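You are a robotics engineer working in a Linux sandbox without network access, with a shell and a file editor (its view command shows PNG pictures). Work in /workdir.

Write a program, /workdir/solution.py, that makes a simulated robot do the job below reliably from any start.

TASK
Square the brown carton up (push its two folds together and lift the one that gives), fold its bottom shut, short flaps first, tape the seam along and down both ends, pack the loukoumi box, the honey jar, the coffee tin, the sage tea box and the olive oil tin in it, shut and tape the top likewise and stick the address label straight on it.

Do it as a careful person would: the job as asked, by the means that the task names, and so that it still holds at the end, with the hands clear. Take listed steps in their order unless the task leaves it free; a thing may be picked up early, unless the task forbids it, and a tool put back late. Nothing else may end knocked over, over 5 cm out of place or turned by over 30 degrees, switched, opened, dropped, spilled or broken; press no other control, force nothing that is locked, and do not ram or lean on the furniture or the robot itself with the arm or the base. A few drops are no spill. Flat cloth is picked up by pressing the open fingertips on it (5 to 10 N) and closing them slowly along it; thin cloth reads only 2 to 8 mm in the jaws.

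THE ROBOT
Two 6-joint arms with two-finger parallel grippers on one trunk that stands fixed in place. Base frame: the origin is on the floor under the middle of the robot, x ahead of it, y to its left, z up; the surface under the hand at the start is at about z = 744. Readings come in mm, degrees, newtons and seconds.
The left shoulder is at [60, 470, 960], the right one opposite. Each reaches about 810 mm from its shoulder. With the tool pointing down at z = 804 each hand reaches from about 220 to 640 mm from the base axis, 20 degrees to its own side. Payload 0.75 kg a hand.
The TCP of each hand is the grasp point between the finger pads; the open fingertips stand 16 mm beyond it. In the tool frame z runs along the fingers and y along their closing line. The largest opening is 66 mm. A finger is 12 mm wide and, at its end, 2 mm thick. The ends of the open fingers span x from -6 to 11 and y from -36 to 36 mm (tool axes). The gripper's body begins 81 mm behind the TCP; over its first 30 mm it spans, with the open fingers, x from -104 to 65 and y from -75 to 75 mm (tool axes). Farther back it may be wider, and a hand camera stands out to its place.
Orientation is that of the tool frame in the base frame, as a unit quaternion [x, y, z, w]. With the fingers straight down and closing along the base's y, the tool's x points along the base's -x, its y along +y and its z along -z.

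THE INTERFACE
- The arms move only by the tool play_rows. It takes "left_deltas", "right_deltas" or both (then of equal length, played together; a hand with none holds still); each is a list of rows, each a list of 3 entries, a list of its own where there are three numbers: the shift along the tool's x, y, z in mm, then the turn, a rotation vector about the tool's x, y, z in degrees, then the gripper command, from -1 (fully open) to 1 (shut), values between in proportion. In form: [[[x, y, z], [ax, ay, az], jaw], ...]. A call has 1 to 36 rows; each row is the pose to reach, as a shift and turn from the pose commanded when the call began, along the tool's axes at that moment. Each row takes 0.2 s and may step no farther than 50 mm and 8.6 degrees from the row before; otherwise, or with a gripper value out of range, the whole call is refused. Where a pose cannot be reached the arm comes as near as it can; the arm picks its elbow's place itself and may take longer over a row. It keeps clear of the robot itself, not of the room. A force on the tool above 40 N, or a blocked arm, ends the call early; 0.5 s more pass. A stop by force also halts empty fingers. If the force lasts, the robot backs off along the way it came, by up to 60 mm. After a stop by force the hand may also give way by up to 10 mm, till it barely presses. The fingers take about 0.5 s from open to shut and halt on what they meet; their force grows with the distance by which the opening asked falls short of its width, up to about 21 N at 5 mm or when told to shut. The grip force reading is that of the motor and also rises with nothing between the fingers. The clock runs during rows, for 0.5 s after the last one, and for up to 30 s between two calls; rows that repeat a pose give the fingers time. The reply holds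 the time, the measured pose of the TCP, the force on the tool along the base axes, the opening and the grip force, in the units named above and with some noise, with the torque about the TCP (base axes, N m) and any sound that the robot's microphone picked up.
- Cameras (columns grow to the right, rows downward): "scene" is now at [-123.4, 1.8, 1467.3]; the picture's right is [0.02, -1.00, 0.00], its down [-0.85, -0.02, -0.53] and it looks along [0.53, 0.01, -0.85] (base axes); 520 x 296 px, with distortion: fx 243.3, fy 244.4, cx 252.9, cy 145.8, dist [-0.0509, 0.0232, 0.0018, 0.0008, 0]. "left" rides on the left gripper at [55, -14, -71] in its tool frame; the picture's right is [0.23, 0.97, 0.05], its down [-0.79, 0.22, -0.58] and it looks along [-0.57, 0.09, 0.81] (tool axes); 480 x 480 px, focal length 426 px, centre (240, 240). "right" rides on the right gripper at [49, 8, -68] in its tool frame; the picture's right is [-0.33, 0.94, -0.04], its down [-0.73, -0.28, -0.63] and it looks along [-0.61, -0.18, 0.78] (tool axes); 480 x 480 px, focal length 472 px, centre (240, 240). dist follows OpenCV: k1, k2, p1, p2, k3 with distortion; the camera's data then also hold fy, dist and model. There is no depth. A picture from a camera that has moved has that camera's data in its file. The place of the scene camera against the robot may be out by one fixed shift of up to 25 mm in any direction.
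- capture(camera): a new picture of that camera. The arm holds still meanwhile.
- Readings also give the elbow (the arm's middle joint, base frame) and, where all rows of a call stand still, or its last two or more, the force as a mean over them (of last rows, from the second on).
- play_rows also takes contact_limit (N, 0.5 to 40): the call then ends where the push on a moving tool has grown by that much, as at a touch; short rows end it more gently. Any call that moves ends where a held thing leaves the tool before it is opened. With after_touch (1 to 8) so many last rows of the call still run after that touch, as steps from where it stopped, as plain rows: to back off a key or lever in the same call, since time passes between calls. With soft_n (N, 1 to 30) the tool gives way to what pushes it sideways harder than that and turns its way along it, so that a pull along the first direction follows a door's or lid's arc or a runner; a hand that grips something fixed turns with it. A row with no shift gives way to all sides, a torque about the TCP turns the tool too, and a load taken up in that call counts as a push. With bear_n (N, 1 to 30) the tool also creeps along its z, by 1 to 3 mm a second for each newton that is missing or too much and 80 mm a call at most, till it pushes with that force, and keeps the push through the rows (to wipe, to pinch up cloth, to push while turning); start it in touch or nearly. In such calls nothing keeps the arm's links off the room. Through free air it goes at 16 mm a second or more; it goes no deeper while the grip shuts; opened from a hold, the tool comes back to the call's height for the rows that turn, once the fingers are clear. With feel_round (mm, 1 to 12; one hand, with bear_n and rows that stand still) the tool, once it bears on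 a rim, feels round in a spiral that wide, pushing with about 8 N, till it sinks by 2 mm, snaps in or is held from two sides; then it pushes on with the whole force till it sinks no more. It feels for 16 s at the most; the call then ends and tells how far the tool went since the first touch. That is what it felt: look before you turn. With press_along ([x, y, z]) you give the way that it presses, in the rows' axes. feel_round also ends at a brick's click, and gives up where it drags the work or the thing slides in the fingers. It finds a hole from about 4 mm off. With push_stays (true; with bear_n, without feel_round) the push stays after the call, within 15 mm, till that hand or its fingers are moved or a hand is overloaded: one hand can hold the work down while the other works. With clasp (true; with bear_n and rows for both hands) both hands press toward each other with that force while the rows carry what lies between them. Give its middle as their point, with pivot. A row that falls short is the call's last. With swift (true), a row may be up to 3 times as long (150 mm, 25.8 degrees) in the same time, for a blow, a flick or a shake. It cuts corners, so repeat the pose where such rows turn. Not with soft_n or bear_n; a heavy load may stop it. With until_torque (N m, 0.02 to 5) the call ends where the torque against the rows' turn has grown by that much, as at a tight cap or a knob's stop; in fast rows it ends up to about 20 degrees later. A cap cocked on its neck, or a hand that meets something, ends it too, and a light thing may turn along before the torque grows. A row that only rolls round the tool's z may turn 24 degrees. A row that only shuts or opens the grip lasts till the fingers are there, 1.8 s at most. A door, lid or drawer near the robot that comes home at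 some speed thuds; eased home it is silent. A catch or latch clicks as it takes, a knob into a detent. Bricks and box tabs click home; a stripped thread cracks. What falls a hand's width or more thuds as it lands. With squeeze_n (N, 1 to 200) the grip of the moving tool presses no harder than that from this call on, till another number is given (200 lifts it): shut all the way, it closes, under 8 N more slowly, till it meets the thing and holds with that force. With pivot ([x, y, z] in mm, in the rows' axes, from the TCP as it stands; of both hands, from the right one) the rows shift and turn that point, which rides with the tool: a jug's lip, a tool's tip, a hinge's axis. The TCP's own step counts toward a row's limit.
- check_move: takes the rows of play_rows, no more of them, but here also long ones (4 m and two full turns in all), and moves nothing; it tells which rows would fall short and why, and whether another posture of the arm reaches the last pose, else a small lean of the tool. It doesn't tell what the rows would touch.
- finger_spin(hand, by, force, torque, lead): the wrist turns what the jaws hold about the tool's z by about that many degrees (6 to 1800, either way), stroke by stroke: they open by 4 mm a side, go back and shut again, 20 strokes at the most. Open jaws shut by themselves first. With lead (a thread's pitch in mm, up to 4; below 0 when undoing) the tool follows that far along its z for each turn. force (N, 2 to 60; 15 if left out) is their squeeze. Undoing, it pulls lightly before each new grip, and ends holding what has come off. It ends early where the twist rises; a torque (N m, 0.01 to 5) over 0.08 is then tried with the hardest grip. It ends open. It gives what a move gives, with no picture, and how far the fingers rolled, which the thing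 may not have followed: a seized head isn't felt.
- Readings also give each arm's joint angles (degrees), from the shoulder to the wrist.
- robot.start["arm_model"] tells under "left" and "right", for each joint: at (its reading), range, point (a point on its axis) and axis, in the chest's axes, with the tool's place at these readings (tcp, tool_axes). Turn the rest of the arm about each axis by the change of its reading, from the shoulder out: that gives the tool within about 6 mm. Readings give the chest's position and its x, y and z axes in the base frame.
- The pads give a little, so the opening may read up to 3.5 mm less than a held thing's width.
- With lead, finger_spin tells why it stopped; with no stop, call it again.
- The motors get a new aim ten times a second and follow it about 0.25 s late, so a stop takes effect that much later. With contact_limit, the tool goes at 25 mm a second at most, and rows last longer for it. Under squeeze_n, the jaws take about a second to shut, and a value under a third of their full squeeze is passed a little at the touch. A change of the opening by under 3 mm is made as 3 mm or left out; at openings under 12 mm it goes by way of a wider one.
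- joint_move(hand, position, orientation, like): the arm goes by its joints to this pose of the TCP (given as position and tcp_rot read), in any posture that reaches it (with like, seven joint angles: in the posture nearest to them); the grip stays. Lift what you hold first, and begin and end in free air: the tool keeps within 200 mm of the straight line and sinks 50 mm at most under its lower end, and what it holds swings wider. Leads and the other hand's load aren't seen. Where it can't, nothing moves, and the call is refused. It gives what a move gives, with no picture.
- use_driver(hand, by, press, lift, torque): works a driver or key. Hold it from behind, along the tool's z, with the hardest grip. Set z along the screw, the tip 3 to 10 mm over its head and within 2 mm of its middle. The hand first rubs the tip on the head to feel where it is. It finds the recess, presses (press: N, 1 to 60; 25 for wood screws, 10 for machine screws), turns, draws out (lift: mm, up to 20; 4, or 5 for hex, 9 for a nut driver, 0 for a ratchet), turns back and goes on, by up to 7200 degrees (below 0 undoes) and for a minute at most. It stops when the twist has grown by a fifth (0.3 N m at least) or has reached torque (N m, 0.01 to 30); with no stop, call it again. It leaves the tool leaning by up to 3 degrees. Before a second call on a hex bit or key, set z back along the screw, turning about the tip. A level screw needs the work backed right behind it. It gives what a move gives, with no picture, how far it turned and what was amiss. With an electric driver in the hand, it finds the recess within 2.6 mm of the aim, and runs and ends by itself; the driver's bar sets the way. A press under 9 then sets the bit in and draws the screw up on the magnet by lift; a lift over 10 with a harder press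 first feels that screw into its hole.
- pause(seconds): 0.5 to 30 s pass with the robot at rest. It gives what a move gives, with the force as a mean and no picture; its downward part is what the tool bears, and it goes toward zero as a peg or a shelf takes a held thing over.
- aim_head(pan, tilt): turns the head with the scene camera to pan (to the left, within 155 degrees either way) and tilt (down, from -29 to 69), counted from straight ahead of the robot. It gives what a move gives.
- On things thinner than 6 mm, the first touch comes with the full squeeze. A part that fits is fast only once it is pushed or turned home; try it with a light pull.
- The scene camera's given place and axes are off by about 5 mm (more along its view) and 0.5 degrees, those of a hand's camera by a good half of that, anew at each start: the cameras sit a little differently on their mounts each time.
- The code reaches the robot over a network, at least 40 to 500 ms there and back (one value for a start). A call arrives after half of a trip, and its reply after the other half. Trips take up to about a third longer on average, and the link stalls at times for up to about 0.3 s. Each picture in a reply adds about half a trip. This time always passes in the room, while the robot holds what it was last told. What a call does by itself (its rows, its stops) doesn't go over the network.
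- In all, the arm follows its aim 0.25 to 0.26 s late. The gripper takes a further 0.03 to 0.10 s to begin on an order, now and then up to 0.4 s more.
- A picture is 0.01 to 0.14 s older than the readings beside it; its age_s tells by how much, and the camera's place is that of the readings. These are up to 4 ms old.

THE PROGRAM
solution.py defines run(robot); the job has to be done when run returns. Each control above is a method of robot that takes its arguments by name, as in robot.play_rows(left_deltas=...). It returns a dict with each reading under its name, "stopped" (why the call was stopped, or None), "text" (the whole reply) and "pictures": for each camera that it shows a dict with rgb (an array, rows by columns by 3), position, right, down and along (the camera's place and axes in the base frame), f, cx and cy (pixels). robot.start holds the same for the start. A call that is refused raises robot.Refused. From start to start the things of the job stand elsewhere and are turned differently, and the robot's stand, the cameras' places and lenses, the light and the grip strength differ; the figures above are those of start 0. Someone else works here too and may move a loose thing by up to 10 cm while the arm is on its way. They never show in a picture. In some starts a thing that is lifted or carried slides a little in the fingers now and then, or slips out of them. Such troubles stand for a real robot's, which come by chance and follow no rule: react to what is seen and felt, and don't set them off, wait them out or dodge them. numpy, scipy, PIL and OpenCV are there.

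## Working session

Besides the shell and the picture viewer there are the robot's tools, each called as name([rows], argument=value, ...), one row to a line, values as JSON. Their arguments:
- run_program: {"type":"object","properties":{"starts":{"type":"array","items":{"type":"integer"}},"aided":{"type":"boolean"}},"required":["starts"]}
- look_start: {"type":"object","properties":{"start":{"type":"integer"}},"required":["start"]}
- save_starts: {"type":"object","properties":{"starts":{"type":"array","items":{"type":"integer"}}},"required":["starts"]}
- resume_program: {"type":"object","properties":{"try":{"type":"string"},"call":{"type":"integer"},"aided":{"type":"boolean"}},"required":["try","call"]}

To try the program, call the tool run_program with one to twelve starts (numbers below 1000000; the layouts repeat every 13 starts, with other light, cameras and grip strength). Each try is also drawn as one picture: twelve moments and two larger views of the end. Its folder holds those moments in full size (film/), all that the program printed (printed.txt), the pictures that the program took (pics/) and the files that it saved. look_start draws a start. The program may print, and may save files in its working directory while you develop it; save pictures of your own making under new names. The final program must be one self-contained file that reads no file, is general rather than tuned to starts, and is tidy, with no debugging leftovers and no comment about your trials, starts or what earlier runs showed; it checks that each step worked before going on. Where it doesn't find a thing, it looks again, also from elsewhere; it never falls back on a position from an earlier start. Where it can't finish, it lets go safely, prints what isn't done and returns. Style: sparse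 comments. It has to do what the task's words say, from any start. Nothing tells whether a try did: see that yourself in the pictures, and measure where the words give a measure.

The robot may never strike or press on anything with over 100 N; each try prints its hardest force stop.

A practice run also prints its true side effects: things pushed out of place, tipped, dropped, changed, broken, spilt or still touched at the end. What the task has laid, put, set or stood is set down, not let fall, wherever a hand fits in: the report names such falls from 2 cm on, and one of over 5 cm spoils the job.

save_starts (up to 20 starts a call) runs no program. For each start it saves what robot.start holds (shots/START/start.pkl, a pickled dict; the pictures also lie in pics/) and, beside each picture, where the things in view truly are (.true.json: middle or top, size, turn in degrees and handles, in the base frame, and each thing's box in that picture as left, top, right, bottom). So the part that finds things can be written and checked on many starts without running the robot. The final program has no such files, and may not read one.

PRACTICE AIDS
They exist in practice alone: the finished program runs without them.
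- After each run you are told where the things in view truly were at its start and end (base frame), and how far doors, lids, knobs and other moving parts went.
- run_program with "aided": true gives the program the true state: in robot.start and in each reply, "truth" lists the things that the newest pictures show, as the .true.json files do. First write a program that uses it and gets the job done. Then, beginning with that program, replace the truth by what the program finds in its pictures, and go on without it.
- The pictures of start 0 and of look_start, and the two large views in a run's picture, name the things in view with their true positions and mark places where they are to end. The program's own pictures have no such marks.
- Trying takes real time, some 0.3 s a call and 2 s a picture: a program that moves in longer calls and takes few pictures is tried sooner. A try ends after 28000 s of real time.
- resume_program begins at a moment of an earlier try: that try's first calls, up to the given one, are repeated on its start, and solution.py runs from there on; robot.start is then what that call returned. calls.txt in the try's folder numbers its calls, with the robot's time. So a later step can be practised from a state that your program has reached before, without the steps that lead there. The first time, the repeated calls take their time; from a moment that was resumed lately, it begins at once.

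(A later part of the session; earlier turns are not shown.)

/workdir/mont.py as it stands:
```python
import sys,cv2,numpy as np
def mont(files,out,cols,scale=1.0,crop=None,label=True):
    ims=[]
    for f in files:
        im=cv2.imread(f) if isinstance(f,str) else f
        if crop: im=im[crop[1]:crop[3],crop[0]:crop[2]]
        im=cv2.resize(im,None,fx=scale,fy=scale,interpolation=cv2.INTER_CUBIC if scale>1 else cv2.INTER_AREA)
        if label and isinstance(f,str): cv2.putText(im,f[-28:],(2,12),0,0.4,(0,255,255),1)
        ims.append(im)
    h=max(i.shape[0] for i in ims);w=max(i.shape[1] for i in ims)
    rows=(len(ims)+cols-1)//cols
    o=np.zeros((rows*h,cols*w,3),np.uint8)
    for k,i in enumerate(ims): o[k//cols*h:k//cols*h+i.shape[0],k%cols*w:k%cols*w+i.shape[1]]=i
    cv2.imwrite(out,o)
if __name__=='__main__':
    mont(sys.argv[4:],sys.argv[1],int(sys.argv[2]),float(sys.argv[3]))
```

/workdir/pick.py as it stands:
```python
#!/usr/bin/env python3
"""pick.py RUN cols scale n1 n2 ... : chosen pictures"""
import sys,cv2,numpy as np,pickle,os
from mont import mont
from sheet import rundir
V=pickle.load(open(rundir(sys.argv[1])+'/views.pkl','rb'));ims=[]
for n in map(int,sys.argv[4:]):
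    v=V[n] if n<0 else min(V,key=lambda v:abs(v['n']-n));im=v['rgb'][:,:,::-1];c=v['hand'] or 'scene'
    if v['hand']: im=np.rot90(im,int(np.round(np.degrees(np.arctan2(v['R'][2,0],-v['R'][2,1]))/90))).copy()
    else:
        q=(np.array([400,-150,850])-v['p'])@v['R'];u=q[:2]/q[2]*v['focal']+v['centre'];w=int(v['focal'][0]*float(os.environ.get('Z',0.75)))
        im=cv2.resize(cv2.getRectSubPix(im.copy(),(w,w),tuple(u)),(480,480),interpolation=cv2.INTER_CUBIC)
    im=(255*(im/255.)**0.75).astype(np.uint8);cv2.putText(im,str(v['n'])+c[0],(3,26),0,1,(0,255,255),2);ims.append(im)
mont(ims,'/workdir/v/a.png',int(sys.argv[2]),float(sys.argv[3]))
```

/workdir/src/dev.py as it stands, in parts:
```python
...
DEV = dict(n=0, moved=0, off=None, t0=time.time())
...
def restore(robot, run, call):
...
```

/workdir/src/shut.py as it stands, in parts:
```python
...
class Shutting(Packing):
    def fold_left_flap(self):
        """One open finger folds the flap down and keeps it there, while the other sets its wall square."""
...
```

run_program(starts=[171,176,180,178,182,183,184,185], aided=true)

```text
start 171: the program ran to its end; ended at 1753 s after 669 calls; force stops 0; side effects: none; picture: runs/112_start171/film.png
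truly, at the start (base frame, mm): loukoumi box middle [449.0, 97.0, 759.0], turned 67.0 degrees; brown carton inside top [385.0, -204.0, 827.0], turned -77.0 degrees; honey jar middle [397.0, 288.0, 777.0], turned 61.0 degrees; coffee tin middle [449.0, 226.0, 778.0], turned 116.0 degrees; sage tea box middle [521.0, 31.0, 776.0], turned -22.0 degrees; olive oil tin middle [603.0, 247.0, 778.0], turned -44.0 degrees; address label middle [540.0, 130.0, 819.0], turned -85.0 degrees; wind shield middle [426.0, 755.0, 789.0], turned 6.0 degrees; notched rail middle [434.0, 735.0, 775.0], turned 4.0 degrees; notched rail middle [437.0, 700.0, 775.0], turned 4.0 degrees; slotted rack middle [429.0, 721.0, 753.0], turned 6.0 degrees; brown carton left bottom flap middle [334.0, -175.0, 752.0], turned to 0.0 degrees (shut 90.0, open 0.0); brown carton left wall middle [419.0, -154.0, 752.0], turned to 2.0 degrees (shut 90.0, open 0.0); brown carton front bottom flap middle [339.0, -215.0, 745.0], turned to 0.0 degrees (shut 90.0, open 0.0); brown carton left top flap middle [504.0, -134.0, 752.0], turned to 0.0 degrees (shut 90.0, open 0.0); brown carton front top flap middle [517.0, -172.0, 745.0], turned to 0.0 degrees (shut 90.0, open 0.0)
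truly, at the end (base frame, mm): address label middle [424.0, -152.0, 848.0], turned 177.0 degrees; notched rail middle [437.0, 700.0, 775.0], turned 4.0 degrees; notched rail middle [434.0, 735.0, 775.0], turned 4.0 degrees; wind shield middle [426.0, 755.0, 789.0], turned 6.0 degrees; slotted rack middle [429.0, 721.0, 753.0], turned 6.0 degrees; brown carton back top flap middle [420.0, -153.0, 846.0], turned to 90.2 degrees (shut 90.0, open 0.0); brown carton back wall middle [379.0, -151.0, 796.0], turned to 92.4 degrees (shut 90.0, open 0.0); brown carton front top flap middle [502.0, -151.0, 847.0], turned to 90.2 degrees (shut 90.0, open 0.0); red tape gun middle [636.0, -553.0, 773.0], turned 16.0 degrees
truly, parts that move: brown carton left bottom flap turns from 90 (shut) to 0 (open) degrees: 0 at the start, 0 to 119.6 on the way, 89.7 at the end; brown carton left wall turns from 90 (shut) to 0 (open) degrees: 2 at the start, 2 to 99.1 on the way, 87.6 at the end; brown carton front bottom flap turns from 90 (shut) to 0 (open) degrees: 0 at the start, -4 to 90.3 on the way, 90 at the end; brown carton left top flap turns from 90 (shut) to 0 (open) degrees: 0 at the start, 0 to 99.7 on the way, 89.9 at the end; brown carton front top flap turns from 90 (shut) to 0 (open) degrees: 0 at the start, -1.1 to 90.3 on the way, 90.2 at the end; brown carton back bottom flap turns from 90 (shut) to 0 (open) degrees: 0 at the start, -5.8 to 90.3 on the way, 90 at the end; brown carton back wall turns from 90 (shut) to 0 (open) degrees: 178 at the start, 80.9 to 178 on the way, 92.4 at the end; brown carton back top flap turns from 90 (shut) to 0 (open) degrees: 0 at the start, -5.3 to 90.3 on the way, 90.2 at the end

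start 176: the program ran to its end; ended at 1565 s after 637 calls; force stops 0; side effects: none; picture: runs/112_start176/film.png
truly, at the start (base frame, mm): brown carton middle [368.0, -202.0, 742.0], turned -94.0 degrees; loukoumi box middle [457.0, -18.0, 758.0], turned -104.0 degrees; brown carton inside top [324.0, -199.0, 824.0], turned -94.0 degrees; honey jar middle [342.0, 134.0, 773.0], turned -47.0 degrees; coffee tin middle [450.0, 245.0, 779.0], turned -13.0 degrees; sage tea box middle [356.0, 223.0, 776.0], turned 66.0 degrees; olive oil tin middle [518.0, 182.0, 779.0], turned -124.0 degrees; address label middle [563.0, 23.0, 816.0], turned -103.0 degrees; wind shield middle [599.0, 685.0, 784.0], turned -13.0 degrees; notched rail middle [585.0, 620.0, 771.0], turned -13.0 degrees; notched rail middle [592.0, 652.0, 771.0], turned -13.0 degrees; brown carton left bottom flap middle [284.0, -156.0, 749.0], turned to 0.0 degrees (shut 90.0, open 0.0); slotted rack middle [592.0, 652.0, 750.0], turned -13.0 degrees; brown carton left wall middle [371.0, -162.0, 749.0], turned to 2.0 degrees (shut 90.0, open 0.0); brown carton front bottom flap middle [277.0, -196.0, 742.0], turned to 0.0 degrees (shut 90.0, open 0.0); brown carton left top flap middle [459.0, -169.0, 749.0], turned to 0.0 degrees (shut 90.0, open 0.0)
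truly, at the end (base frame, mm): address label middle [350.0, -169.0, 845.0], turned 176.0 degrees; red tape gun middle [349.0, -624.0, 769.0], turned 29.0 degrees; brown carton right wall middle [377.0, -295.0, 793.0], turned to 89.5 degrees (shut 90.0, open 0.0); brown carton back top flap middle [347.0, -171.0, 843.0], turned to 90.2 degrees (shut 90.0, open 0.0); brown carton front top flap middle [429.0, -177.0, 843.0], turned to 90.2 degrees (shut 90.0, open 0.0); notched rail middle [585.0, 620.0, 771.0], turned -13.0 degrees; brown carton back wall middle [306.0, -167.0, 793.0], turned to 90.5 degrees (shut 90.0, open 0.0); notched rail middle [592.0, 652.0, 771.0], turned -13.0 degrees; wind shield middle [599.0, 685.0, 784.0], turned -13.0 degrees; slotted rack middle [592.0, 652.0, 750.0], turned -13.0 degrees; brown carton left top flap middle [395.0, -93.0, 840.0], turned to 89.9 degrees (shut 90.0, open 0.0)
truly, parts that move: brown carton left bottom flap turns from 90 (shut) to 0 (open) degrees: 0 at the start, 0 to 119.2 on the way, 89.7 at the end; brown carton left wall turns from 90 (shut) to 0 (open) degrees: 2 at the start, 2 to 98.6 on the way, 89.5 at the end; brown carton front bottom flap turns from 90 (shut) to 0 (open) degrees: 0 at the start, -4.4 to 90.3 on the way, 90 at the end; brown carton left top flap turns from 90 (shut) to 0 (open) degrees: 0 at the start, 0 to 99.3 on the way, 89.9 at the end; brown carton front top flap turns from 90 (shut) to 0 (open) degrees: 0 at the start, -0.6 to 90.3 on the way, 90.2 at the end; brown carton back bottom flap turns from 90 (shut) to 0 (open) degrees: 0 at the start, -12.2 to 90.3 on the way, 90 at the end; brown carton back wall turns from 90 (shut) to 0 (open) degrees: 178 at the start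, 81.4 to 178 on the way, 90.5 at the end; brown carton back top flap turns from 90 (shut) to 0 (open) degrees: 0 at the start, -10.3 to 90.3 on the way, 90.2 at the end

start 180: the program ran to its end; ended at 1563 s after 672 calls; force stops 0; side effects: none; picture: runs/112_start180/film.png
truly, at the start (base frame, mm): brown carton middle [495.0, -64.0, 741.0], turned -96.0 degrees; loukoumi box middle [436.0, 376.0, 756.0], turned 146.0 degrees; brown carton inside top [451.0, -59.0, 823.0], turned -96.0 degrees; honey jar middle [338.0, 278.0, 772.0], turned 80.0 degrees; coffee tin middle [572.0, 85.0, 777.0], turned -65.0 degrees; sage tea box middle [361.0, 137.0, 774.0], turned -27.0 degrees; olive oil tin middle [456.0, 148.0, 777.0], turned -100.0 degrees; address label middle [563.0, 202.0, 815.0], turned -79.0 degrees; brown carton front bottom flap middle [404.0, -55.0, 741.0], turned to 0.0 degrees (shut 90.0, open 0.0); brown carton left bottom flap middle [412.0, -15.0, 748.0], turned to 0.0 degrees (shut 90.0, open 0.0); brown carton back bottom flap middle [387.0, -213.0, 751.0], turned to 0.0 degrees (shut 90.0, open 0.0); brown carton left wall middle [499.0, -24.0, 748.0], turned to 2.0 degrees (shut 90.0, open 0.0); brown carton back wall middle [478.0, -223.0, 751.0], turned to 178.0 degrees (shut 90.0, open 0.0); brown carton front top flap middle [586.0, -74.0, 741.0], turned to 0.0 degrees (shut 90.0, open 0.0); brown carton left top flap middle [586.0, -34.0, 748.0], turned to 0.0 degrees (shut 90.0, open 0.0); brown carton back top flap middle [569.0, -233.0, 751.0], turned to 0.0 degrees (shut 90.0, open 0.0)
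truly, at the end (base frame, mm): address label middle [434.0, -96.0, 844.0], turned 178.0 degrees; notched rail middle [307.0, 753.0, 775.0], turned 64.0 degrees; notched rail middle [273.0, 770.0, 775.0], turned 64.0 degrees; wind shield middle [238.0, 787.0, 790.0], turned 64.0 degrees; red tape gun middle [627.0, -461.0, 768.0], turned -15.0 degrees; slotted rack middle [273.0, 770.0, 750.0], turned 64.0 degrees; brown carton back top flap middle [431.0, -99.0, 842.0], turned to 90.2 degrees (shut 90.0, open 0.0)
truly, parts that move: brown carton front bottom flap turns from 90 (shut) to 0 (open) degrees: 0 at the start, -5.7 to 90.3 on the way, 90 at the end; brown carton left bottom flap turns from 90 (shut) to 0 (open) degrees: 0 at the start, 0 to 117.9 on the way, 89.7 at the end; brown carton back bottom flap turns from 90 (shut) to 0 (open) degrees: 0 at the start, -9.3 to 90.3 on the way, 90 at the end; brown carton left wall turns from 90 (shut) to 0 (open) degrees: 2 at the start, 2 to 99.1 on the way, 87.6 at the end; brown carton back wall turns from 90 (shut) to 0 (open) degrees: 178 at the start, 80.9 to 178 on the way, 92.4 at the end; brown carton front top flap turns from 90 (shut) to 0 (open) degrees: 0 at the start, -1 to 90.3 on the way, 90.2 at the end; brown carton left top flap turns from 90 (shut) to 0 (open) degrees: 0 at the start, -1.2 to 99.2 on the way, 89.9 at the end; brown carton back top flap turns from 90 (shut) to 0 (open) degrees: 0 at the start, -1.9 to 90.3 on the way, 90.2 at the end

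start 178: the program ran to its end; ended at 1631 s after 704 calls; force stops 3, the hardest at 40 N; side effects: gift carton right is still touched; gift carton left top is still touched; picture: runs/112_start178/film.png
truly, at the start (base frame, mm): brown carton middle [413.0, -163.0, 732.0], turned -124.0 degrees; loukoumi box middle [318.0, 124.0, 748.0], turned -92.0 degrees; brown carton inside top [375.0, -139.0, 814.0], turned -124.0 degrees; honey jar middle [311.0, 305.0, 764.0], turned -83.0 degrees; coffee tin middle [536.0, 244.0, 764.0], turned 155.0 degrees; sage tea box middle [414.0, 277.0, 767.0], turned 136.0 degrees; olive oil tin middle [404.0, 88.0, 764.0], turned -55.0 degrees; address label middle [573.0, 97.0, 805.0], turned -100.0 degrees; brown carton left bottom flap middle [362.0, -81.0, 739.0], turned to 0.0 degrees (shut 90.0, open 0.0); brown carton front bottom flap middle [336.0, -113.0, 732.0], turned to 0.0 degrees (shut 90.0, open 0.0); brown carton left wall middle [435.0, -130.0, 739.0], turned to 2.0 degrees (shut 90.0, open 0.0); brown carton back bottom flap middle [248.0, -246.0, 742.0], turned to 0.0 degrees (shut 90.0, open 0.0); brown carton back wall middle [324.0, -296.0, 742.0], turned to 178.0 degrees (shut 90.0, open 0.0); brown carton left top flap middle [508.0, -178.0, 739.0], turned to 0.0 degrees (shut 90.0, open 0.0); brown carton front top flap middle [489.0, -214.0, 732.0], turned to 0.0 degrees (shut 90.0, open 0.0); brown carton back top flap middle [400.0, -347.0, 742.0], turned to 0.0 degrees (shut 90.0, open 0.0)
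truly, at the end (base frame, mm): brown carton middle [354.0, -175.0, 783.0], turned 105.0 degrees; loukoumi box middle [474.0, -222.0, 755.0], turned -177.0 degrees; sage tea box middle [473.0, -155.0, 771.0], turned 15.0 degrees; olive oil tin middle [456.0, -84.0, 771.0], turned -132.0 degrees; address label middle [573.0, 97.0, 805.0], turned -100.0 degrees; brown carton right wall middle [401.0, -35.0, 783.0], turned to 88.9 degrees (shut 90.0, open 0.0); brown carton left top flap middle [463.0, -269.0, 870.0], turned to 2.3 degrees (shut 90.0, open 0.0); brown carton right top flap middle [398.0, -25.0, 869.0], turned to -14.5 degrees (shut 90.0, open 0.0); brown carton left wall middle [464.0, -270.0, 783.0], turned to 88.9 degrees (shut 90.0, open 0.0); brown carton right bottom flap middle [412.0, -74.0, 736.0], turned to 89.7 degrees (shut 90.0, open 0.0); brown carton front top flap middle [354.0, -175.0, 874.0], turned to 0.6 degrees (shut 90.0, open 0.0); brown carton back top flap middle [509.0, -131.0, 874.0], turned to 3.5 degrees (shut 90.0, open 0.0); brown carton back wall middle [511.0, -130.0, 783.0], turned to 91.1 degrees (shut 90.0, open 0.0); label feeder middle [599.0, 92.0, 768.0], turned -100.0 degrees; red tape gun middle [431.0, -580.0, 759.0], turned 54.0 degrees; leaflet middle [757.0, -242.0, 863.0], turned -82.0 degrees
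truly, parts that move: brown carton left bottom flap turns from 90 (shut) to 0 (open) degrees: 0 at the start, 0 to 118.9 on the way, 89.7 at the end; brown carton front bottom flap turns from 90 (shut) to 0 (open) degrees: 0 at the start, -5 to 90.3 on the way, 90 at the end; brown carton left wall turns from 90 (shut) to 0 (open) degrees: 2 at the start, 2 to 99.3 on the way, 88.9 at the end; brown carton back bottom flap turns from 90 (shut) to 0 (open) degrees: 0 at the start, -13 to 90.3 on the way, 90 at the end; brown carton back wall turns from 90 (shut) to 0 (open) degrees: 178 at the start, 80.7 to 178 on the way, 91.1 at the end; brown carton left top flap turns from 90 (shut) to 0 (open) degrees: 0 at the start, 0 to 2.3 on the way, 2.3 at the end; brown carton front top flap turns from 90 (shut) to 0 (open) degrees: 0 at the start, -11.9 to 6.6 on the way, 0.6 at the end; brown carton back top flap turns from 90 (shut) to 0 (open) degrees: 0 at the start, -2.3 to 6.4 on the way, 3.5 at the end

start 182: the program ran to its end; ended at 1434 s after 629 calls; force stops 0; side effects: none; picture: runs/112_start182/film.png
truly, at the start (base frame, mm): brown carton middle [462.0, -140.0, 746.0], turned -81.0 degrees; loukoumi box middle [358.0, 102.0, 761.0], turned 27.0 degrees; brown carton inside top [418.0, -147.0, 828.0], turned -81.0 degrees; honey jar middle [561.0, 271.0, 775.0], turned -93.0 degrees; coffee tin middle [426.0, 236.0, 782.0], turned 5.0 degrees; sage tea box middle [335.0, 230.0, 779.0], turned -167.0 degrees; olive oil tin middle [671.0, 144.0, 782.0], turned -80.0 degrees; address label middle [486.0, 102.0, 819.0], turned -76.0 degrees; brown carton left bottom flap middle [370.0, -115.0, 753.0], turned to 0.0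 degrees (shut 90.0, open 0.0); brown carton front bottom flap middle [372.0, -155.0, 746.0], turned to 0.0 degrees (shut 90.0, open 0.0); brown carton left wall middle [456.0, -101.0, 753.0], turned to 2.0 degrees (shut 90.0, open 0.0); label feeder middle [511.0, 108.0, 782.0], turned -76.0 degrees; brown carton left top flap middle [542.0, -87.0, 753.0], turned to 0.0 degrees (shut 90.0, open 0.0); brown carton back bottom flap middle [398.0, -313.0, 756.0], turned to 0.0 degrees (shut 90.0, open 0.0); brown carton front top flap middle [552.0, -126.0, 746.0], turned to 0.0 degrees (shut 90.0, open 0.0); brown carton back wall middle [488.0, -298.0, 756.0], turned to 178.0 degrees (shut 90.0, open 0.0)
truly, at the end (base frame, mm): address label middle [403.0, -143.0, 849.0], turned 177.0 degrees; notched rail middle [433.0, 683.0, 746.0], turned 3.0 degrees; notched rail middle [430.0, 743.0, 776.0], turned 3.0 degrees; brown carton back top flap middle [399.0, -143.0, 847.0], turned to 90.2 degrees (shut 90.0, open 0.0); slotted rack middle [387.0, 761.0, 754.0], turned 2.0 degrees; wind shield middle [386.0, 796.0, 790.0], turned 2.0 degrees; brown carton front top flap middle [481.0, -147.0, 847.0], turned to 90.2 degrees (shut 90.0, open 0.0); brown carton back wall middle [358.0, -141.0, 797.0], turned to 90.5 degrees (shut 90.0, open 0.0); red tape gun middle [623.0, -597.0, 773.0], turned 40.0 degrees
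truly, parts that move: brown carton left bottom flap turns from 90 (shut) to 0 (open) degrees: 0 at the start, 0 to 117.5 on the way, 89.7 at the end; brown carton front bottom flap turns from 90 (shut) to 0 (open) degrees: 0 at the start, -2.5 to 90.3 on the way, 90 at the end; brown carton left wall turns from 90 (shut) to 0 (open) degrees: 2 at the start, 2 to 107.7 on the way, 89.5 at the end; brown carton left top flap turns from 90 (shut) to 0 (open) degrees: 0 at the start, 0 to 99.6 on the way, 89.9 at the end; brown carton back bottom flap turns from 90 (shut) to 0 (open) degrees: 0 at the start, -2.9 to 90.3 on the way, 90 at the end; brown carton front top flap turns from 90 (shut) to 0 (open) degrees: 0 at the start, -0.4 to 90.3 on the way, 90.2 at the end; brown carton back wall turns from 90 (shut) to 0 (open) degrees: 178 at the start, 72.3 to 178 on the way, 90.5 at the end; brown carton back top flap turns from 90 (shut) to 0 (open) degrees: 0 at the start, -5 to 90.3 on the way, 90.2 at the end

start 183: the program ran to its end; ended at 1508 s after 666 calls; force stops 0; side effects: none; picture: runs/112_start183/film.png
truly, at the start (base frame, mm): brown carton middle [457.0, -129.0, 734.0], turned -91.0 degrees; loukoumi box middle [330.0, 147.0, 750.0], turned -108.0 degrees; brown carton inside top [412.0, -129.0, 816.0], turned -91.0 degrees; honey jar middle [419.0, 130.0, 764.0], turned -179.0 degrees; coffee tin middle [550.0, 115.0, 766.0], turned -69.0 degrees; sage tea box middle [400.0, 317.0, 768.0], turned -157.0 degrees; olive oil tin middle [270.0, 275.0, 766.0], turned 2.0 degrees; address label middle [519.0, 220.0, 808.0], turned -86.0 degrees; brown carton left bottom flap middle [370.0, -88.0, 741.0], turned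 to 0.0 degrees (shut 90.0, open 0.0); label feeder middle [545.0, 222.0, 770.0], turned -86.0 degrees; brown carton front bottom flap middle [365.0, -128.0, 734.0], turned to 0.0 degrees (shut 90.0, open 0.0); brown carton left wall middle [458.0, -89.0, 741.0], turned to 2.0 degrees (shut 90.0, open 0.0); brown carton back bottom flap middle [363.0, -288.0, 744.0], turned to 0.0 degrees (shut 90.0, open 0.0); brown carton back wall middle [454.0, -289.0, 744.0], turned to 178.0 degrees (shut 90.0, open 0.0); brown carton left top flap middle [545.0, -91.0, 741.0], turned to 0.0 degrees (shut 90.0, open 0.0); brown carton front top flap middle [548.0, -131.0, 734.0], turned to 0.0 degrees (shut 90.0, open 0.0)
truly, at the end (base frame, mm): address label middle [426.0, -123.0, 837.0], turned 175.0 degrees; red tape gun middle [481.0, -532.0, 761.0], turned -31.0 degrees; brown carton right top flap middle [385.0, -198.0, 832.0], turned to 89.9 degrees (shut 90.0, open 0.0); notched rail middle [350.0, 729.0, 767.0], turned -42.0 degrees; notched rail middle [375.0, 757.0, 767.0], turned -42.0 degrees; wind shield middle [401.0, 785.0, 782.0], turned -42.0 degrees; slotted rack middle [375.0, 757.0, 743.0], turned -42.0 degrees; brown carton back top flap middle [351.0, -114.0, 835.0], turned to 90.2 degrees (shut 90.0, open 0.0); brown carton front top flap middle [433.0, -120.0, 835.0], turned to 90.2 degrees (shut 90.0, open 0.0); label feeder middle [545.0, 222.0, 770.0], turned -86.0 degrees; brown carton back wall middle [311.0, -111.0, 785.0], turned to 90.6 degrees (shut 90.0, open 0.0)
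truly, parts that move: brown carton left bottom flap turns from 90 (shut) to 0 (open) degrees: 0 at the start, 0 to 116.4 on the way, 89.9 at the end; brown carton front bottom flap turns from 90 (shut) to 0 (open) degrees: 0 at the start, -3.6 to 90.3 on the way, 90 at the end; brown carton left wall turns from 90 (shut) to 0 (open) degrees: 2 at the start, 2 to 99.3 on the way, 89.4 at the end; brown carton back bottom flap turns from 90 (shut) to 0 (open) degrees: 0 at the start, -6.2 to 90.3 on the way, 90 at the end; brown carton back wall turns from 90 (shut) to 0 (open) degrees: 178 at the start, 80.7 to 178 on the way, 90.6 at the end; brown carton left top flap turns from 90 (shut) to 0 (open) degrees: 0 at the start, 0 to 99 on the way, 89.9 at the end; brown carton front top flap turns from 90 (shut) to 0 (open) degrees: 0 at the start, -1.8 to 90.3 on the way, 90.2 at the end; brown carton back top flap turns from 90 (shut) to 0 (open) degrees: 0 at the start, -10 to 90.3 on the way, 90.2 at the end

start 184: the program ran to its end; ended at 1668 s after 730 calls; force stops 1, the hardest at 40 N; side effects: none; picture: runs/112_start184/film.png
truly, at the start (base frame, mm): brown carton middle [428.0, -193.0, 745.0], turned -77.0 degrees; loukoumi box middle [449.0, 97.0, 759.0], turned 67.0 degrees; brown carton inside top [385.0, -204.0, 827.0], turned -77.0 degrees; honey jar middle [397.0, 288.0, 777.0], turned 61.0 degrees; coffee tin middle [449.0, 226.0, 778.0], turned 116.0 degrees; sage tea box middle [521.0, 31.0, 776.0], turned -22.0 degrees; olive oil tin middle [603.0, 247.0, 778.0], turned -44.0 degrees; address label middle [540.0, 130.0, 819.0], turned -85.0 degrees; brown carton left bottom flap middle [334.0, -175.0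, 752.0], turned to 0.0 degrees (shut 90.0, open 0.0); brown carton left wall middle [419.0, -154.0, 752.0], turned to 2.0 degrees (shut 90.0, open 0.0); brown carton front bottom flap middle [339.0, -215.0, 745.0], turned to 0.0 degrees (shut 90.0, open 0.0); brown carton left top flap middle [504.0, -134.0, 752.0], turned to 0.0 degrees (shut 90.0, open 0.0); label feeder middle [566.0, 133.0, 781.0], turned -85.0 degrees; brown carton front top flap middle [517.0, -172.0, 745.0], turned to 0.0 degrees (shut 90.0, open 0.0); brown carton back bottom flap middle [377.0, -370.0, 755.0], turned to 0.0 degrees (shut 90.0, open 0.0); brown carton back wall middle [466.0, -349.0, 755.0], turned to 178.0 degrees (shut 90.0, open 0.0)
truly, at the end (base frame, mm): address label middle [424.0, -171.0, 849.0], turned 176.0 degrees; notched rail middle [437.0, 700.0, 775.0], turned 4.0 degrees; brown carton back top flap middle [419.0, -173.0, 846.0], turned to 90.2 degrees (shut 90.0, open 0.0); notched rail middle [434.0, 735.0, 775.0], turned 4.0 degrees; wind shield middle [426.0, 755.0, 789.0], turned 6.0 degrees; slotted rack middle [429.0, 721.0, 753.0], turned 6.0 degrees; brown carton back wall middle [378.0, -170.0, 796.0], turned to 92.4 degrees (shut 90.0, open 0.0); brown carton front top flap middle [501.0, -172.0, 847.0], turned to 90.2 degrees (shut 90.0, open 0.0); red tape gun middle [638.0, -554.0, 773.0], turned 15.0 degrees
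truly, parts that move: brown carton left bottom flap turns from 90 (shut) to 0 (open) degrees: 0 at the start, 0 to 121.2 on the way, 89.7 at the end; brown carton left wall turns from 90 (shut) to 0 (open) degrees: 2 at the start, 2 to 97.8 on the way, 87.6 at the end; brown carton front bottom flap turns from 90 (shut) to 0 (open) degrees: 0 at the start, -3.8 to 90.3 on the way, 90 at the end; brown carton left top flap turns from 90 (shut) to 0 (open) degrees: 0 at the start, 0 to 99.4 on the way, 89.9 at the end; brown carton front top flap turns from 90 (shut) to 0 (open) degrees: 0 at the start, -2.9 to 90.3 on the way, 90.2 at the end; brown carton back bottom flap turns from 90 (shut) to 0 (open) degrees: 0 at the start, -4.9 to 90.3 on the way, 90 at the end; brown carton back wall turns from 90 (shut) to 0 (open) degrees: 178 at the start, 82.2 to 178 on the way, 92.4 at the end; brown carton back top flap turns from 90 (shut) to 0 (open) degrees: 0 at the start, -3.5 to 90.3 on the way, 90.2 at the end

start 185: the program ran to its end; ended at 1471 s after 663 calls; force stops 0; side effects: none; picture: runs/112_start185/film.png
truly, at the start (base frame, mm): loukoumi box middle [358.0, 63.0, 760.0], turned 173.0 degrees; brown carton inside top [393.0, -199.0, 826.0], turned -73.0 degrees; honey jar middle [461.0, 13.0, 772.0], turned -168.0 degrees; coffee tin middle [420.0, 298.0, 779.0], turned -4.0 degrees; sage tea box middle [583.0, 60.0, 778.0], turned 40.0 degrees; olive oil tin middle [387.0, 153.0, 779.0], turned -159.0 degrees; address label middle [595.0, 176.0, 817.0], turned -103.0 degrees; brown carton left bottom flap middle [340.0, -173.0, 751.0], turned to 0.0 degrees (shut 90.0, open 0.0); notched rail middle [548.0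, 676.0, 777.0], turned -29.0 degrees; brown carton front bottom flap middle [348.0, -213.0, 744.0], turned to 0.0 degrees (shut 90.0, open 0.0); notched rail middle [566.0, 710.0, 777.0], turned -29.0 degrees; brown carton left wall middle [424.0, -147.0, 751.0], turned to 2.0 degrees (shut 90.0, open 0.0); wind shield middle [584.0, 744.0, 792.0], turned -29.0 degrees; slotted rack middle [566.0, 710.0, 753.0], turned -29.0 degrees; brown carton left top flap middle [507.0, -121.0, 751.0], turned to 0.0 degrees (shut 90.0, open 0.0); brown carton front top flap middle [523.0, -158.0, 744.0], turned to 0.0 degrees (shut 90.0, open 0.0)
truly, at the end (base frame, mm): address label middle [354.0, -167.0, 847.0], turned 176.0 degrees; red tape gun middle [419.0, -591.0, 771.0], turned 43.0 degrees; brown carton right top flap middle [388.0, -249.0, 841.0], turned to 89.9 degrees (shut 90.0, open 0.0); brown carton right wall middle [386.0, -290.0, 794.0], turned to 89.7 degrees (shut 90.0, open 0.0); brown carton back top flap middle [353.0, -166.0, 845.0], turned to 90.2 degrees (shut 90.0, open 0.0); brown carton front top flap middle [435.0, -171.0, 845.0], turned to 90.2 degrees (shut 90.0, open 0.0); notched rail middle [548.0, 676.0, 777.0], turned -29.0 degrees; brown carton back wall middle [312.0, -163.0, 794.0], turned to 90.3 degrees (shut 90.0, open 0.0); notched rail middle [566.0, 710.0, 777.0], turned -29.0 degrees; slotted rack middle [566.0, 710.0, 753.0], turned -29.0 degrees; brown carton left top flap middle [400.0, -87.0, 841.0], turned to 89.9 degrees (shut 90.0, open 0.0); wind shield middle [584.0, 744.0, 792.0], turned -29.0 degrees
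truly, parts that move: brown carton left bottom flap turns from 90 (shut) to 0 (open) degrees: 0 at the start, 0 to 118.5 on the way, 89.7 at the end; brown carton front bottom flap turns from 90 (shut) to 0 (open) degrees: 0 at the start, -3.8 to 90.3 on the way, 90 at the end; brown carton left wall turns from 90 (shut) to 0 (open) degrees: 2 at the start, 2 to 99.4 on the way, 89.7 at the end; brown carton left top flap turns from 90 (shut) to 0 (open) degrees: 0 at the start, 0 to 99.5 on the way, 89.9 at the end; brown carton front top flap turns from 90 (shut) to 0 (open) degrees: 0 at the start, -0.4 to 90.3 on the way, 90.2 at the end; brown carton back bottom flap turns from 90 (shut) to 0 (open) degrees: 0 at the start, -5.6 to 90.3 on the way, 90 at the end; brown carton back wall turns from 90 (shut) to 0 (open) degrees: 178 at the start, 80.6 to 178 on the way, 90.3 at the end; brown carton back top flap turns from 90 (shut) to 0 (open) degrees: 0 at the start, -8.7 to 90.3 on the way, 90.2 at the end
```

```bash
cd /workdir; cat after; ./after
```

```text
#!/bin/bash
cd /workdir; date; r=${1:-$(ls -d runs/*_start* | tail -1 | cut -c6-8)}; echo $r; ./sm $r 130 16; for d in runs/${r}_*; do grep '^   in' $d/log.txt | tail -1; done
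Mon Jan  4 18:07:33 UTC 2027
112
--- 171 (layout 2)
 dbg label 95 152 1 2 -1 4
 dbg label 98 165 -2 -2 1 0
== 669 end 2320s
--- 176 (layout 7)
 dbg label 95 132 2 -1 -1 6
 dbg label 98 143 -2 2 1 0
== 637 end 2064s
--- 178 (layout 9)
90 TROUBLE see_carton the carton is not as expected
128 TROUBLE unfold the carton's folds do not give
505 TROUBLE fold_left_flap the arm was stopped in row 16 (left hand): the force on the tool passed its limit at 40 N (the readings
545 TROUBLE see_carton the carton is not as expected
594 TROUBLE fold_left_flap the arm was stopped in row 15 (left hand): the force on the tool passed its limit at 40 N (the readings
635 TROUBLE see_carton the carton is not as expected
663 TROUBLE fold_left_flap the arm was stopped in row 17 (left hand): the force on the tool passed its limit at 40 N (the readings
704 TROUBLE fold_flaps the arm was stopped in row 32 (right hand): the arm was blocked (hand on something outside)
FAIL shut > attempt > fold > fold_flaps > fold_long_flap > move > play > check <run_path>.Trouble: the arm was stopped in row 32 (
--- 180 (layout 11)
== 184 seek red tape gun 573s
238 TROUBLE lay_strip the arm was stopped in row 10 (right hand): the held thing left the tool
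== 254 seek red tape gun 787s
 dbg label 94 127 0 -1 0 6
 dbg label 97 133 -2 0 0 0
== 672 end 2057s
--- 182 (layout 0)
== 461 seek red tape gun 1271s
 dbg label 95 149 3 -3 0 8
 dbg label 98 157 -1 0 0 0
== 629 end 1898s
--- 183 (layout 1)
304 TROUBLE pack a place is out of the right hand's reach
== 319 seek loukoumi box 910s
344 TROUBLE confirm the honey jar has moved
== 359 seek honey jar 986s
 dbg label 93 156 -1 1 0 4
 dbg label 98 173 -2 -1 0 0
== 666 end 1927s
--- 184 (layout 2)
393 TROUBLE draw_out missed the sage tea box
412 TROUBLE draw_out the arm was stopped in row 4 (left hand): the force on the tool passed its limit at 40 N (the readings are fr
434 TROUBLE draw_out missed the sage tea box
 dbg label 95 141 -1 0 2 6
 dbg label 97 159 -1 0 0 0
== 730 end 2213s
--- 185 (layout 3)
165 TROUBLE lay_strip the arm was stopped in row 12 (right hand): the held thing left the tool
== 180 seek red tape gun 516s
 dbg label 90 158 2 -1 0 6
 dbg label 98 170 -3 -1 0 0
== 663 end 1944s
   in lou(76 20) y74 t0 z4 sag(12 37) y-89 t0 z0 oli(-58 36) y-52 t0 z4
   in lou(79 20) y76 t0 z5 sag(14 34) y89 t0 z1 oli(-58 37) y-58 t0 z5
   in lou(74 21) y76 t0 z8 sag(12 33) y90 t0 z4 oli(-59 36) y-56 t0 z8
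   in sag(12 39) y90 t0 z2 oli(-56 39) y-57 t0 z6
   in lou(76 21) y75 t0 z5 sag(11 37) y-90 t0 z1 oli(-58 38) y-57 t0 z5
   in lou(78 17) y75 t0 z6 sag(14 33) y89 t0 z2 oli(-55 35) y-59 t0 z6
   in lou(70 15) y74 t0 z5 sag(12 38) y-90 t0 z1 oli(-58 38) y-58 t0 z5
   in lou(74 18) y73 t0 z5 sag(11 32) y-89 t0 z2 oli(-56 33) y-57 t0 z5
```

```bash
cd /workdir && Q=1 ./lr 112:178 488 546 165 | grep -v -e 'l p \[3[23][0-9] 4' -e 'r p \[3[23][0-9] -4' -e '0 of 1 ' -e 'of 270'
```

```text
488 r p [450 -167 995] e [3.6 -1.1 -0 ] q [42 10 94 -12 48 9] F [-8 -8 -4] w 31.1
489 r p [445 -165 871] e [-1.3 0.6 -0.2] q [42 20 106 -14 27 12] F [1 1 2] w 31.1
490 r p [447 -166 798] e [0.2 -0.2 1.7] q [42 29 108 -18 16 17] F [1 1 6] w 31.1
491 r p [446 -166 796] e [-1 0.1 -0.3] q [42 29 108 -17 16 16] F [-1 0 3] w 44.1
492 r p [445 -166 994] e [-1.7 -0.3 -1.4] q [43 10 95 -12 48 10] F [0 0 -6] w 44.1
 in lou(74 21) y76 t0 z8 sag(12 33) y90 t0 z4 oli(-59 36) y-56 t0 z8
== 493 at_best_spot 1269s
== 493 shut 390 -150 760 1275s
== 493 slide 390 -150 760 -2 1275s
 chose l 28 of 72 score -3.6 gap 8.0 tilt 25 toward -69 [61 27 91 6 37 -12]
494 l p [327 -78 879] e [2.6 0.2 2 ] q [63 40 67 2 49 0] F [-6 12 2] w 66.0
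 chose r 54 of 72 score -2.0 gap 10.1 tilt 55 toward 133 [7 50 66 42 100 47]
495 r p [508 -358 864] e [-0 1.1 1.8] q [3 55 55 30 110 45] F [-15 -1 2] w 66.0
 dbg still 92 186 0 0 0
497 l p [314 -0 879] e [3.6 1.4 1.7] q [60 27 91 6 39 -8] F [2 -2 -6] w 66.0
497 r p [482 -289 864] e [-0.1 0.5 1.8] q [9 50 67 35 100 48] F [-1 1 -7] w 66.0
 C 500 (391 -149 783) y-93 t0 o90 H[-1 2 3 3] 0.83/402 err (-1 -1 0) y-0.1 o0 H[0 2 0 2]
== 500 fold_flaps 1300s
 chose r 3 of 6 score -1.6 gap 7.9 tilt 40 toward 87 [10 22 128 68 43 46]
501 r p [382 -321 876] e [1.1 -1.7 0.4] q [7 10 127 46 52 60] F [8 1 -3] w 66.0
 dbg still 89 235 0 0 0
503 r p [383 -292 804] e [0.7 -3.1 -1.4] q [12 22 128 60 42 47] F [-7 -5 4] w 66.0
== 503 fold_left_flap 1305s
 chose l 1 of 30 score -1.1 gap 8.6 tilt 38 toward -113 [47 49 67 44 55 1]
504 l p [380 54 870] e [3.1 1.5 1.1] q [39 34 85 45 59 -4] F [-9 6 2] w 66.0
505 !! stopped in row 16 (left hand):  at 40 N
505 l p [405 -14 878] e [33 19.6 61.7] q [43 44 67 44 61 5] F [10 -9 2] w 66.0
505 TROUBLE fold_left_flap the arm was stopped in row 16 (left hand):  at 40 N
== 505 let_go 1317s
506 l p [405 -13 878] e [0.1 0.2 -0 ] q [43 44 67 44 61 5] F [4 -2 4] w 66.0
507 l p [405 -13 878] e [0.1 0.2 -0 ] q [43 44 67 44 61 5] F [4 -3 4] w 66.0
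508 l p [404 -13 896] e [-1.5 0.2 -10 ] q [43 43 65 41 64 8] F [3 -4 -12] w 65.5
509 r p [387 -299 802] e [4.5 -10.5 -3.2] q [11 22 128 60 41 48] F [-5 -4 2] w 66.0
510 r p [384 -292 802] e [1 -3.6 -2.8] q [12 22 128 60 42 48] F [-3 -4 1] w 66.0
511 r p [379 -314 874] e [-2.3 0.1 -0.1] q [8 10 128 48 50 60] F [-1 0 -6] w 66.0
514 l p [447 226 1019] e [2.2 0.5 -1.3] q [33 -5 117 -8 22 -101] F [-1 1 3] w 66.0
515 l p [340 42 1052] e [2.2 1.9 -2.5] q [55 2 121 -13 -18 -165] F [2 -1 4] w 66.0
517 r p [333 -336 1055] e [2.2 0.4 -0.7] q [26 -13 106 -3 83 -70] F [-4 -3 -3] w 66.0
519 l p [431 357 1013] e [-0.2 -0.3 -1.1] q [19 -10 114 -4 50 -57] F [2 -1 -6] w 66.0
 C 522 (416 -151 783) y-95 t0 o90 H[-1 1 3 88] 0.80/651 0.70/650 err (0 0 0) y0.3 o-0 H[0 1 0 nan]
== 522 slide 390 -150 760 3 1362s
 chose l 28 of 72 score -3.3 gap 10.9 tilt 25 toward -69 [61 27 91 6 37 -12]
523 l p [340 -1 877] e [-3.1 -2.3 -0.2] q [57 30 87 10 42 -17] F [-5 9 1] w 66.0
 chose r 54 of 72 score -1.4 gap 10.5 tilt 55 toward 133 [7 50 67 42 100 47]
524 r p [500 -293 866] e [-1.4 1.7 3.6] q [8 52 62 36 101 51] F [-14 -3 2] w 66.0
 dbg still 88 210 -1 0 0
526 l p [312 0 876] e [2 2 -0.5] q [60 27 91 6 39 -8] F [2 -3 -4] w 66.0
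526 r p [484 -290 865] e [1.7 0 2.1] q [9 50 67 35 100 48] F [0 0 -5] w 66.0
 C 529 (391 -150 783) y-93 t0 o90 H[-1 2 4 86] 0.81/431 err (-1 -1 0) y-0.3 o0 H[0 2 1 84]
== 529 fold_flaps 1383s
 chose r 0 of 6 score -4.3 gap 49.3 tilt 42 toward 119 [18 28 105 47 66 73]
530 r p [464 -342 925] e [-0 -1.9 0.9] q [4 26 90 31 84 64] F [13 1 -2] w 66.0
 dbg still 92 232 0 0 0
532 r p [453 -314 889] e [0.2 -0.9 -1.1] q [7 28 95 33 77 63] F [1 -0 3] w 66.0
533 r p [461 -244 832] e [5.7 -13.8 -6.5] q [10 41 96 57 73 44] F [6 -4 10] w 65.9
 spy 534 (398 -113 783) y-86 t0 o90 H[-1 1 4 2] tips -113 -79 -75 | 122 -41 52 F 2 -2 -6 | 6 -4 10
535 r p [393 -230 855] e [5.8 -8.1 -3.2] q [20 23 112 44 57 50] F [-5 -5 1] w 61.4
536 r p [393 -236 842] e [5.7 -10 -5.9] q [20 28 106 38 65 74] F [-5 -5 4] w 65.7
 spy 537 (319 -122 783) y-120 t0 o90 H[3 2 5 1] tips -98 -79 -63 | 56 -47 112 F 2 -1 -4 | -5 -5 4
538 l p [307 8 954] e [0.3 0 -0.6] q [60 19 87 5 51 -6] F [1 -1 -6] w 66.0
 chose l 38 of 256 score -6.0 gap 3.0 tilt 35 toward -78 [51 48 62 23 40 49]
539 l p [427 -76 901] e [-9.3 -13.2 25.6] q [51 46 56 23 48 55] F [-10 8 14] w 0.0
540 l p [427 -76 901] e [-9.2 -13.3 25.5] q [51 46 56 23 47 55] F [-1 -2 13] w 0.0
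541 l p [445 -47 850] e [18.3 15.3 1.4] q [49 48 62 23 43 50] F [-1 12 20] w 0.0
542 r p [411 -265 921] e [1.2 1.9 0.7] q [15 21 99 34 77 80] F [0 0 -6] w 66.0
545 TROUBLE see_carton the carton is not as expected
 C 545 (391 -150 783) y-93 t0 o90 H[-1 90 90 90] 0.10/406 0.42/472 err (75 -28 0) y29.7 o-0 H[-3 89 86 146]
== 545 let_go 1445s
546 l p [444 -51 853] e [17 11.4 4.1] q [49 48 61 23 43 51] F [0 6 18] w 9.5
```

```bash
cd /workdir && cat > e2.py <<'E'
def main(robot):
    g=restore(robot,'112_start178',503)
    DEV['slow']=3; DEV['cams']='l'
    g.fold_left_flap()
    return g
E
./mk e2.py
```

```text
(no output)
```

resume_program(try="runs/112_start178", call=503, aided=true)

```text
start 178: the program ran to its end; ended at 1145 s after 14 calls; force stops 1, the hardest at 40 N; side effects: gift carton left is still touched; gift carton right top is still touched; picture: runs/113_start178/film.png
truly, at the start (base frame, mm): brown carton middle [413.0, -163.0, 732.0], turned -124.0 degrees; loukoumi box middle [318.0, 124.0, 748.0], turned -92.0 degrees; brown carton inside top [375.0, -139.0, 814.0], turned -124.0 degrees; honey jar middle [311.0, 305.0, 764.0], turned -83.0 degrees; coffee tin middle [536.0, 244.0, 764.0], turned 155.0 degrees; sage tea box middle [414.0, 277.0, 767.0], turned 136.0 degrees; olive oil tin middle [404.0, 88.0, 764.0], turned -55.0 degrees; address label middle [573.0, 97.0, 805.0], turned -100.0 degrees; brown carton left bottom flap middle [362.0, -81.0, 739.0], turned to 0.0 degrees (shut 90.0, open 0.0); brown carton front bottom flap middle [336.0, -113.0, 732.0], turned to 0.0 degrees (shut 90.0, open 0.0); brown carton left wall middle [435.0, -130.0, 739.0], turned to 2.0 degrees (shut 90.0, open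 0.0); brown carton back bottom flap middle [248.0, -246.0, 742.0], turned to 0.0 degrees (shut 90.0, open 0.0); brown carton back wall middle [324.0, -296.0, 742.0], turned to 178.0 degrees (shut 90.0, open 0.0); brown carton left top flap middle [508.0, -178.0, 739.0], turned to 0.0 degrees (shut 90.0, open 0.0); brown carton front top flap middle [489.0, -214.0, 732.0], turned to 0.0 degrees (shut 90.0, open 0.0); brown carton back top flap middle [400.0, -347.0, 742.0], turned to 0.0 degrees (shut 90.0, open 0.0)
truly, at the end (base frame, mm): brown carton middle [327.0, -165.0, 783.0], turned 84.0 degrees; loukoumi box middle [421.0, -249.0, 755.0], turned 160.0 degrees; sage tea box middle [440.0, -189.0, 771.0], turned -7.0 degrees; olive oil tin middle [451.0, -119.0, 771.0], turned -152.0 degrees; address label middle [573.0, 97.0, 805.0], turned -100.0 degrees; brown carton left wall middle [395.0, -294.0, 783.0], turned to 89.7 degrees (shut 90.0, open 0.0); brown carton right top flap middle [421.0, -53.0, 870.0], turned to 1.2 degrees (shut 90.0, open 0.0); brown carton left top flap middle [395.0, -294.0, 870.0], turned to 0.0 degrees (shut 90.0, open 0.0); brown carton right wall middle [421.0, -52.0, 783.0], turned to 89.7 degrees (shut 90.0, open 0.0); brown carton back bottom flap middle [449.0, -177.0, 732.0], turned to 90.1 degrees (shut 90.0, open 0.0); brown carton right bottom flap middle [417.0, -92.0, 736.0], turned to 89.8 degrees (shut 90.0, open 0.0); brown carton back wall middle [490.0, -181.0, 783.0], turned to 90.3 degrees (shut 90.0, open 0.0); brown carton front top flap middle [326.0, -164.0, 874.0], turned to -1.1 degrees (shut 90.0, open 0.0); brown carton back top flap middle [488.0, -181.0, 874.0], turned to 2.9 degrees (shut 90.0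, open 0.0); label feeder middle [599.0, 92.0, 768.0], turned -100.0 degrees; red tape gun middle [431.0, -580.0, 759.0], turned 54.0 degrees
truly, parts that move: brown carton left bottom flap turns from 90 (shut) to 0 (open) degrees: 0 at the start, 0 to 118.9 on the way, 89.9 at the end; brown carton front bottom flap turns from 90 (shut) to 0 (open) degrees: 0 at the start, -5 to 90.3 on the way, 90.1 at the end; brown carton left wall turns from 90 (shut) to 0 (open) degrees: 2 at the start, 2 to 99.3 on the way, 89.7 at the end; brown carton back bottom flap turns from 90 (shut) to 0 (open) degrees: 0 at the start, -13 to 90.3 on the way, 90.1 at the end; brown carton back wall turns from 90 (shut) to 0 (open) degrees: 178 at the start, 80.7 to 178 on the way, 90.3 at the end; brown carton left top flap turns from 90 (shut) to 0 (open) degrees: 0 at the start, 0 to 0 on the way, 0 at the end; brown carton front top flap turns from 90 (shut) to 0 (open) degrees: 0 at the start, -11.9 to 6.6 on the way, -1.1 at the end; brown carton back top flap turns from 90 (shut) to 0 (open) degrees: 0 at the start, -1 to 18.5 on the way, 2.9 at the end
```

```bash
cd /workdir && ./lr 113:178 500 540; Z=0.55 python3 pick.py 113:178 4 0.8 $(./lg 113:178 | grep pic | head -12 | tail -8 | awk '{print $1}')
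```

```text
== 503 fold_left_flap 1120s
 chose l 1 of 30 score -1.1 gap 8.6 tilt 38 toward -113 [47 49 67 44 55 1]
504 l p [380 54 870] e [2.8 1.8 0.7] F [-9 6 2] w 66.0
505 l p [378 33 876] e [1.7 1.3 1.3] F [-8 8 2] w 66.0
 spy 506 (392 -148 783) y-93 t0 o90 H[nan 0 3 2] tips -171 -80 -27 | 133 -8 0 F -8 8 2 | -6 -4 4
508 l p [376 13 882] e [1.7 1.2 1.3] F [-9 8 1] w 66.0
 spy 509 (392 -148 783) y-93 t0 o90 H[-1 0 nan 2] tips -151 -86 -28 | 133 -8 0 F -9 8 1 | -6 -4 3
511 l p [388 1 880] e [14.4 10.7 6.3] F [-11 21 8] w 65.2
 spy 512 (397 -155 783) y-95 t0 o90 H[-1 0 nan 2] tips -146 -84 -26 | 133 -7 2 F -11 21 8 | -6 -8 3
514 l p [399 -9 879] e [26.7 16.2 17.1] F [-11 29 18] w 65.1
 spy 515 (407 -166 783) y-96 t0 o90 H[-1 0 nan 2] tips -146 -84 -26 | 133 -6 -1 F -11 29 18 | -6 -16 4
517 !! stopped in row 3 (left hand):  at 40 N
517 l p [404 -12 878] e [31.8 20.1 35.4] F [3 -3 0] w 66.0
517 TROUBLE fold_left_flap the arm was stopped in row 3 (left hand):  at 40 N
FAIL fold_left_flap > move > play > check <run_path>.Trouble: the arm was stopped in row 3 (left hand):  at 40 N
```

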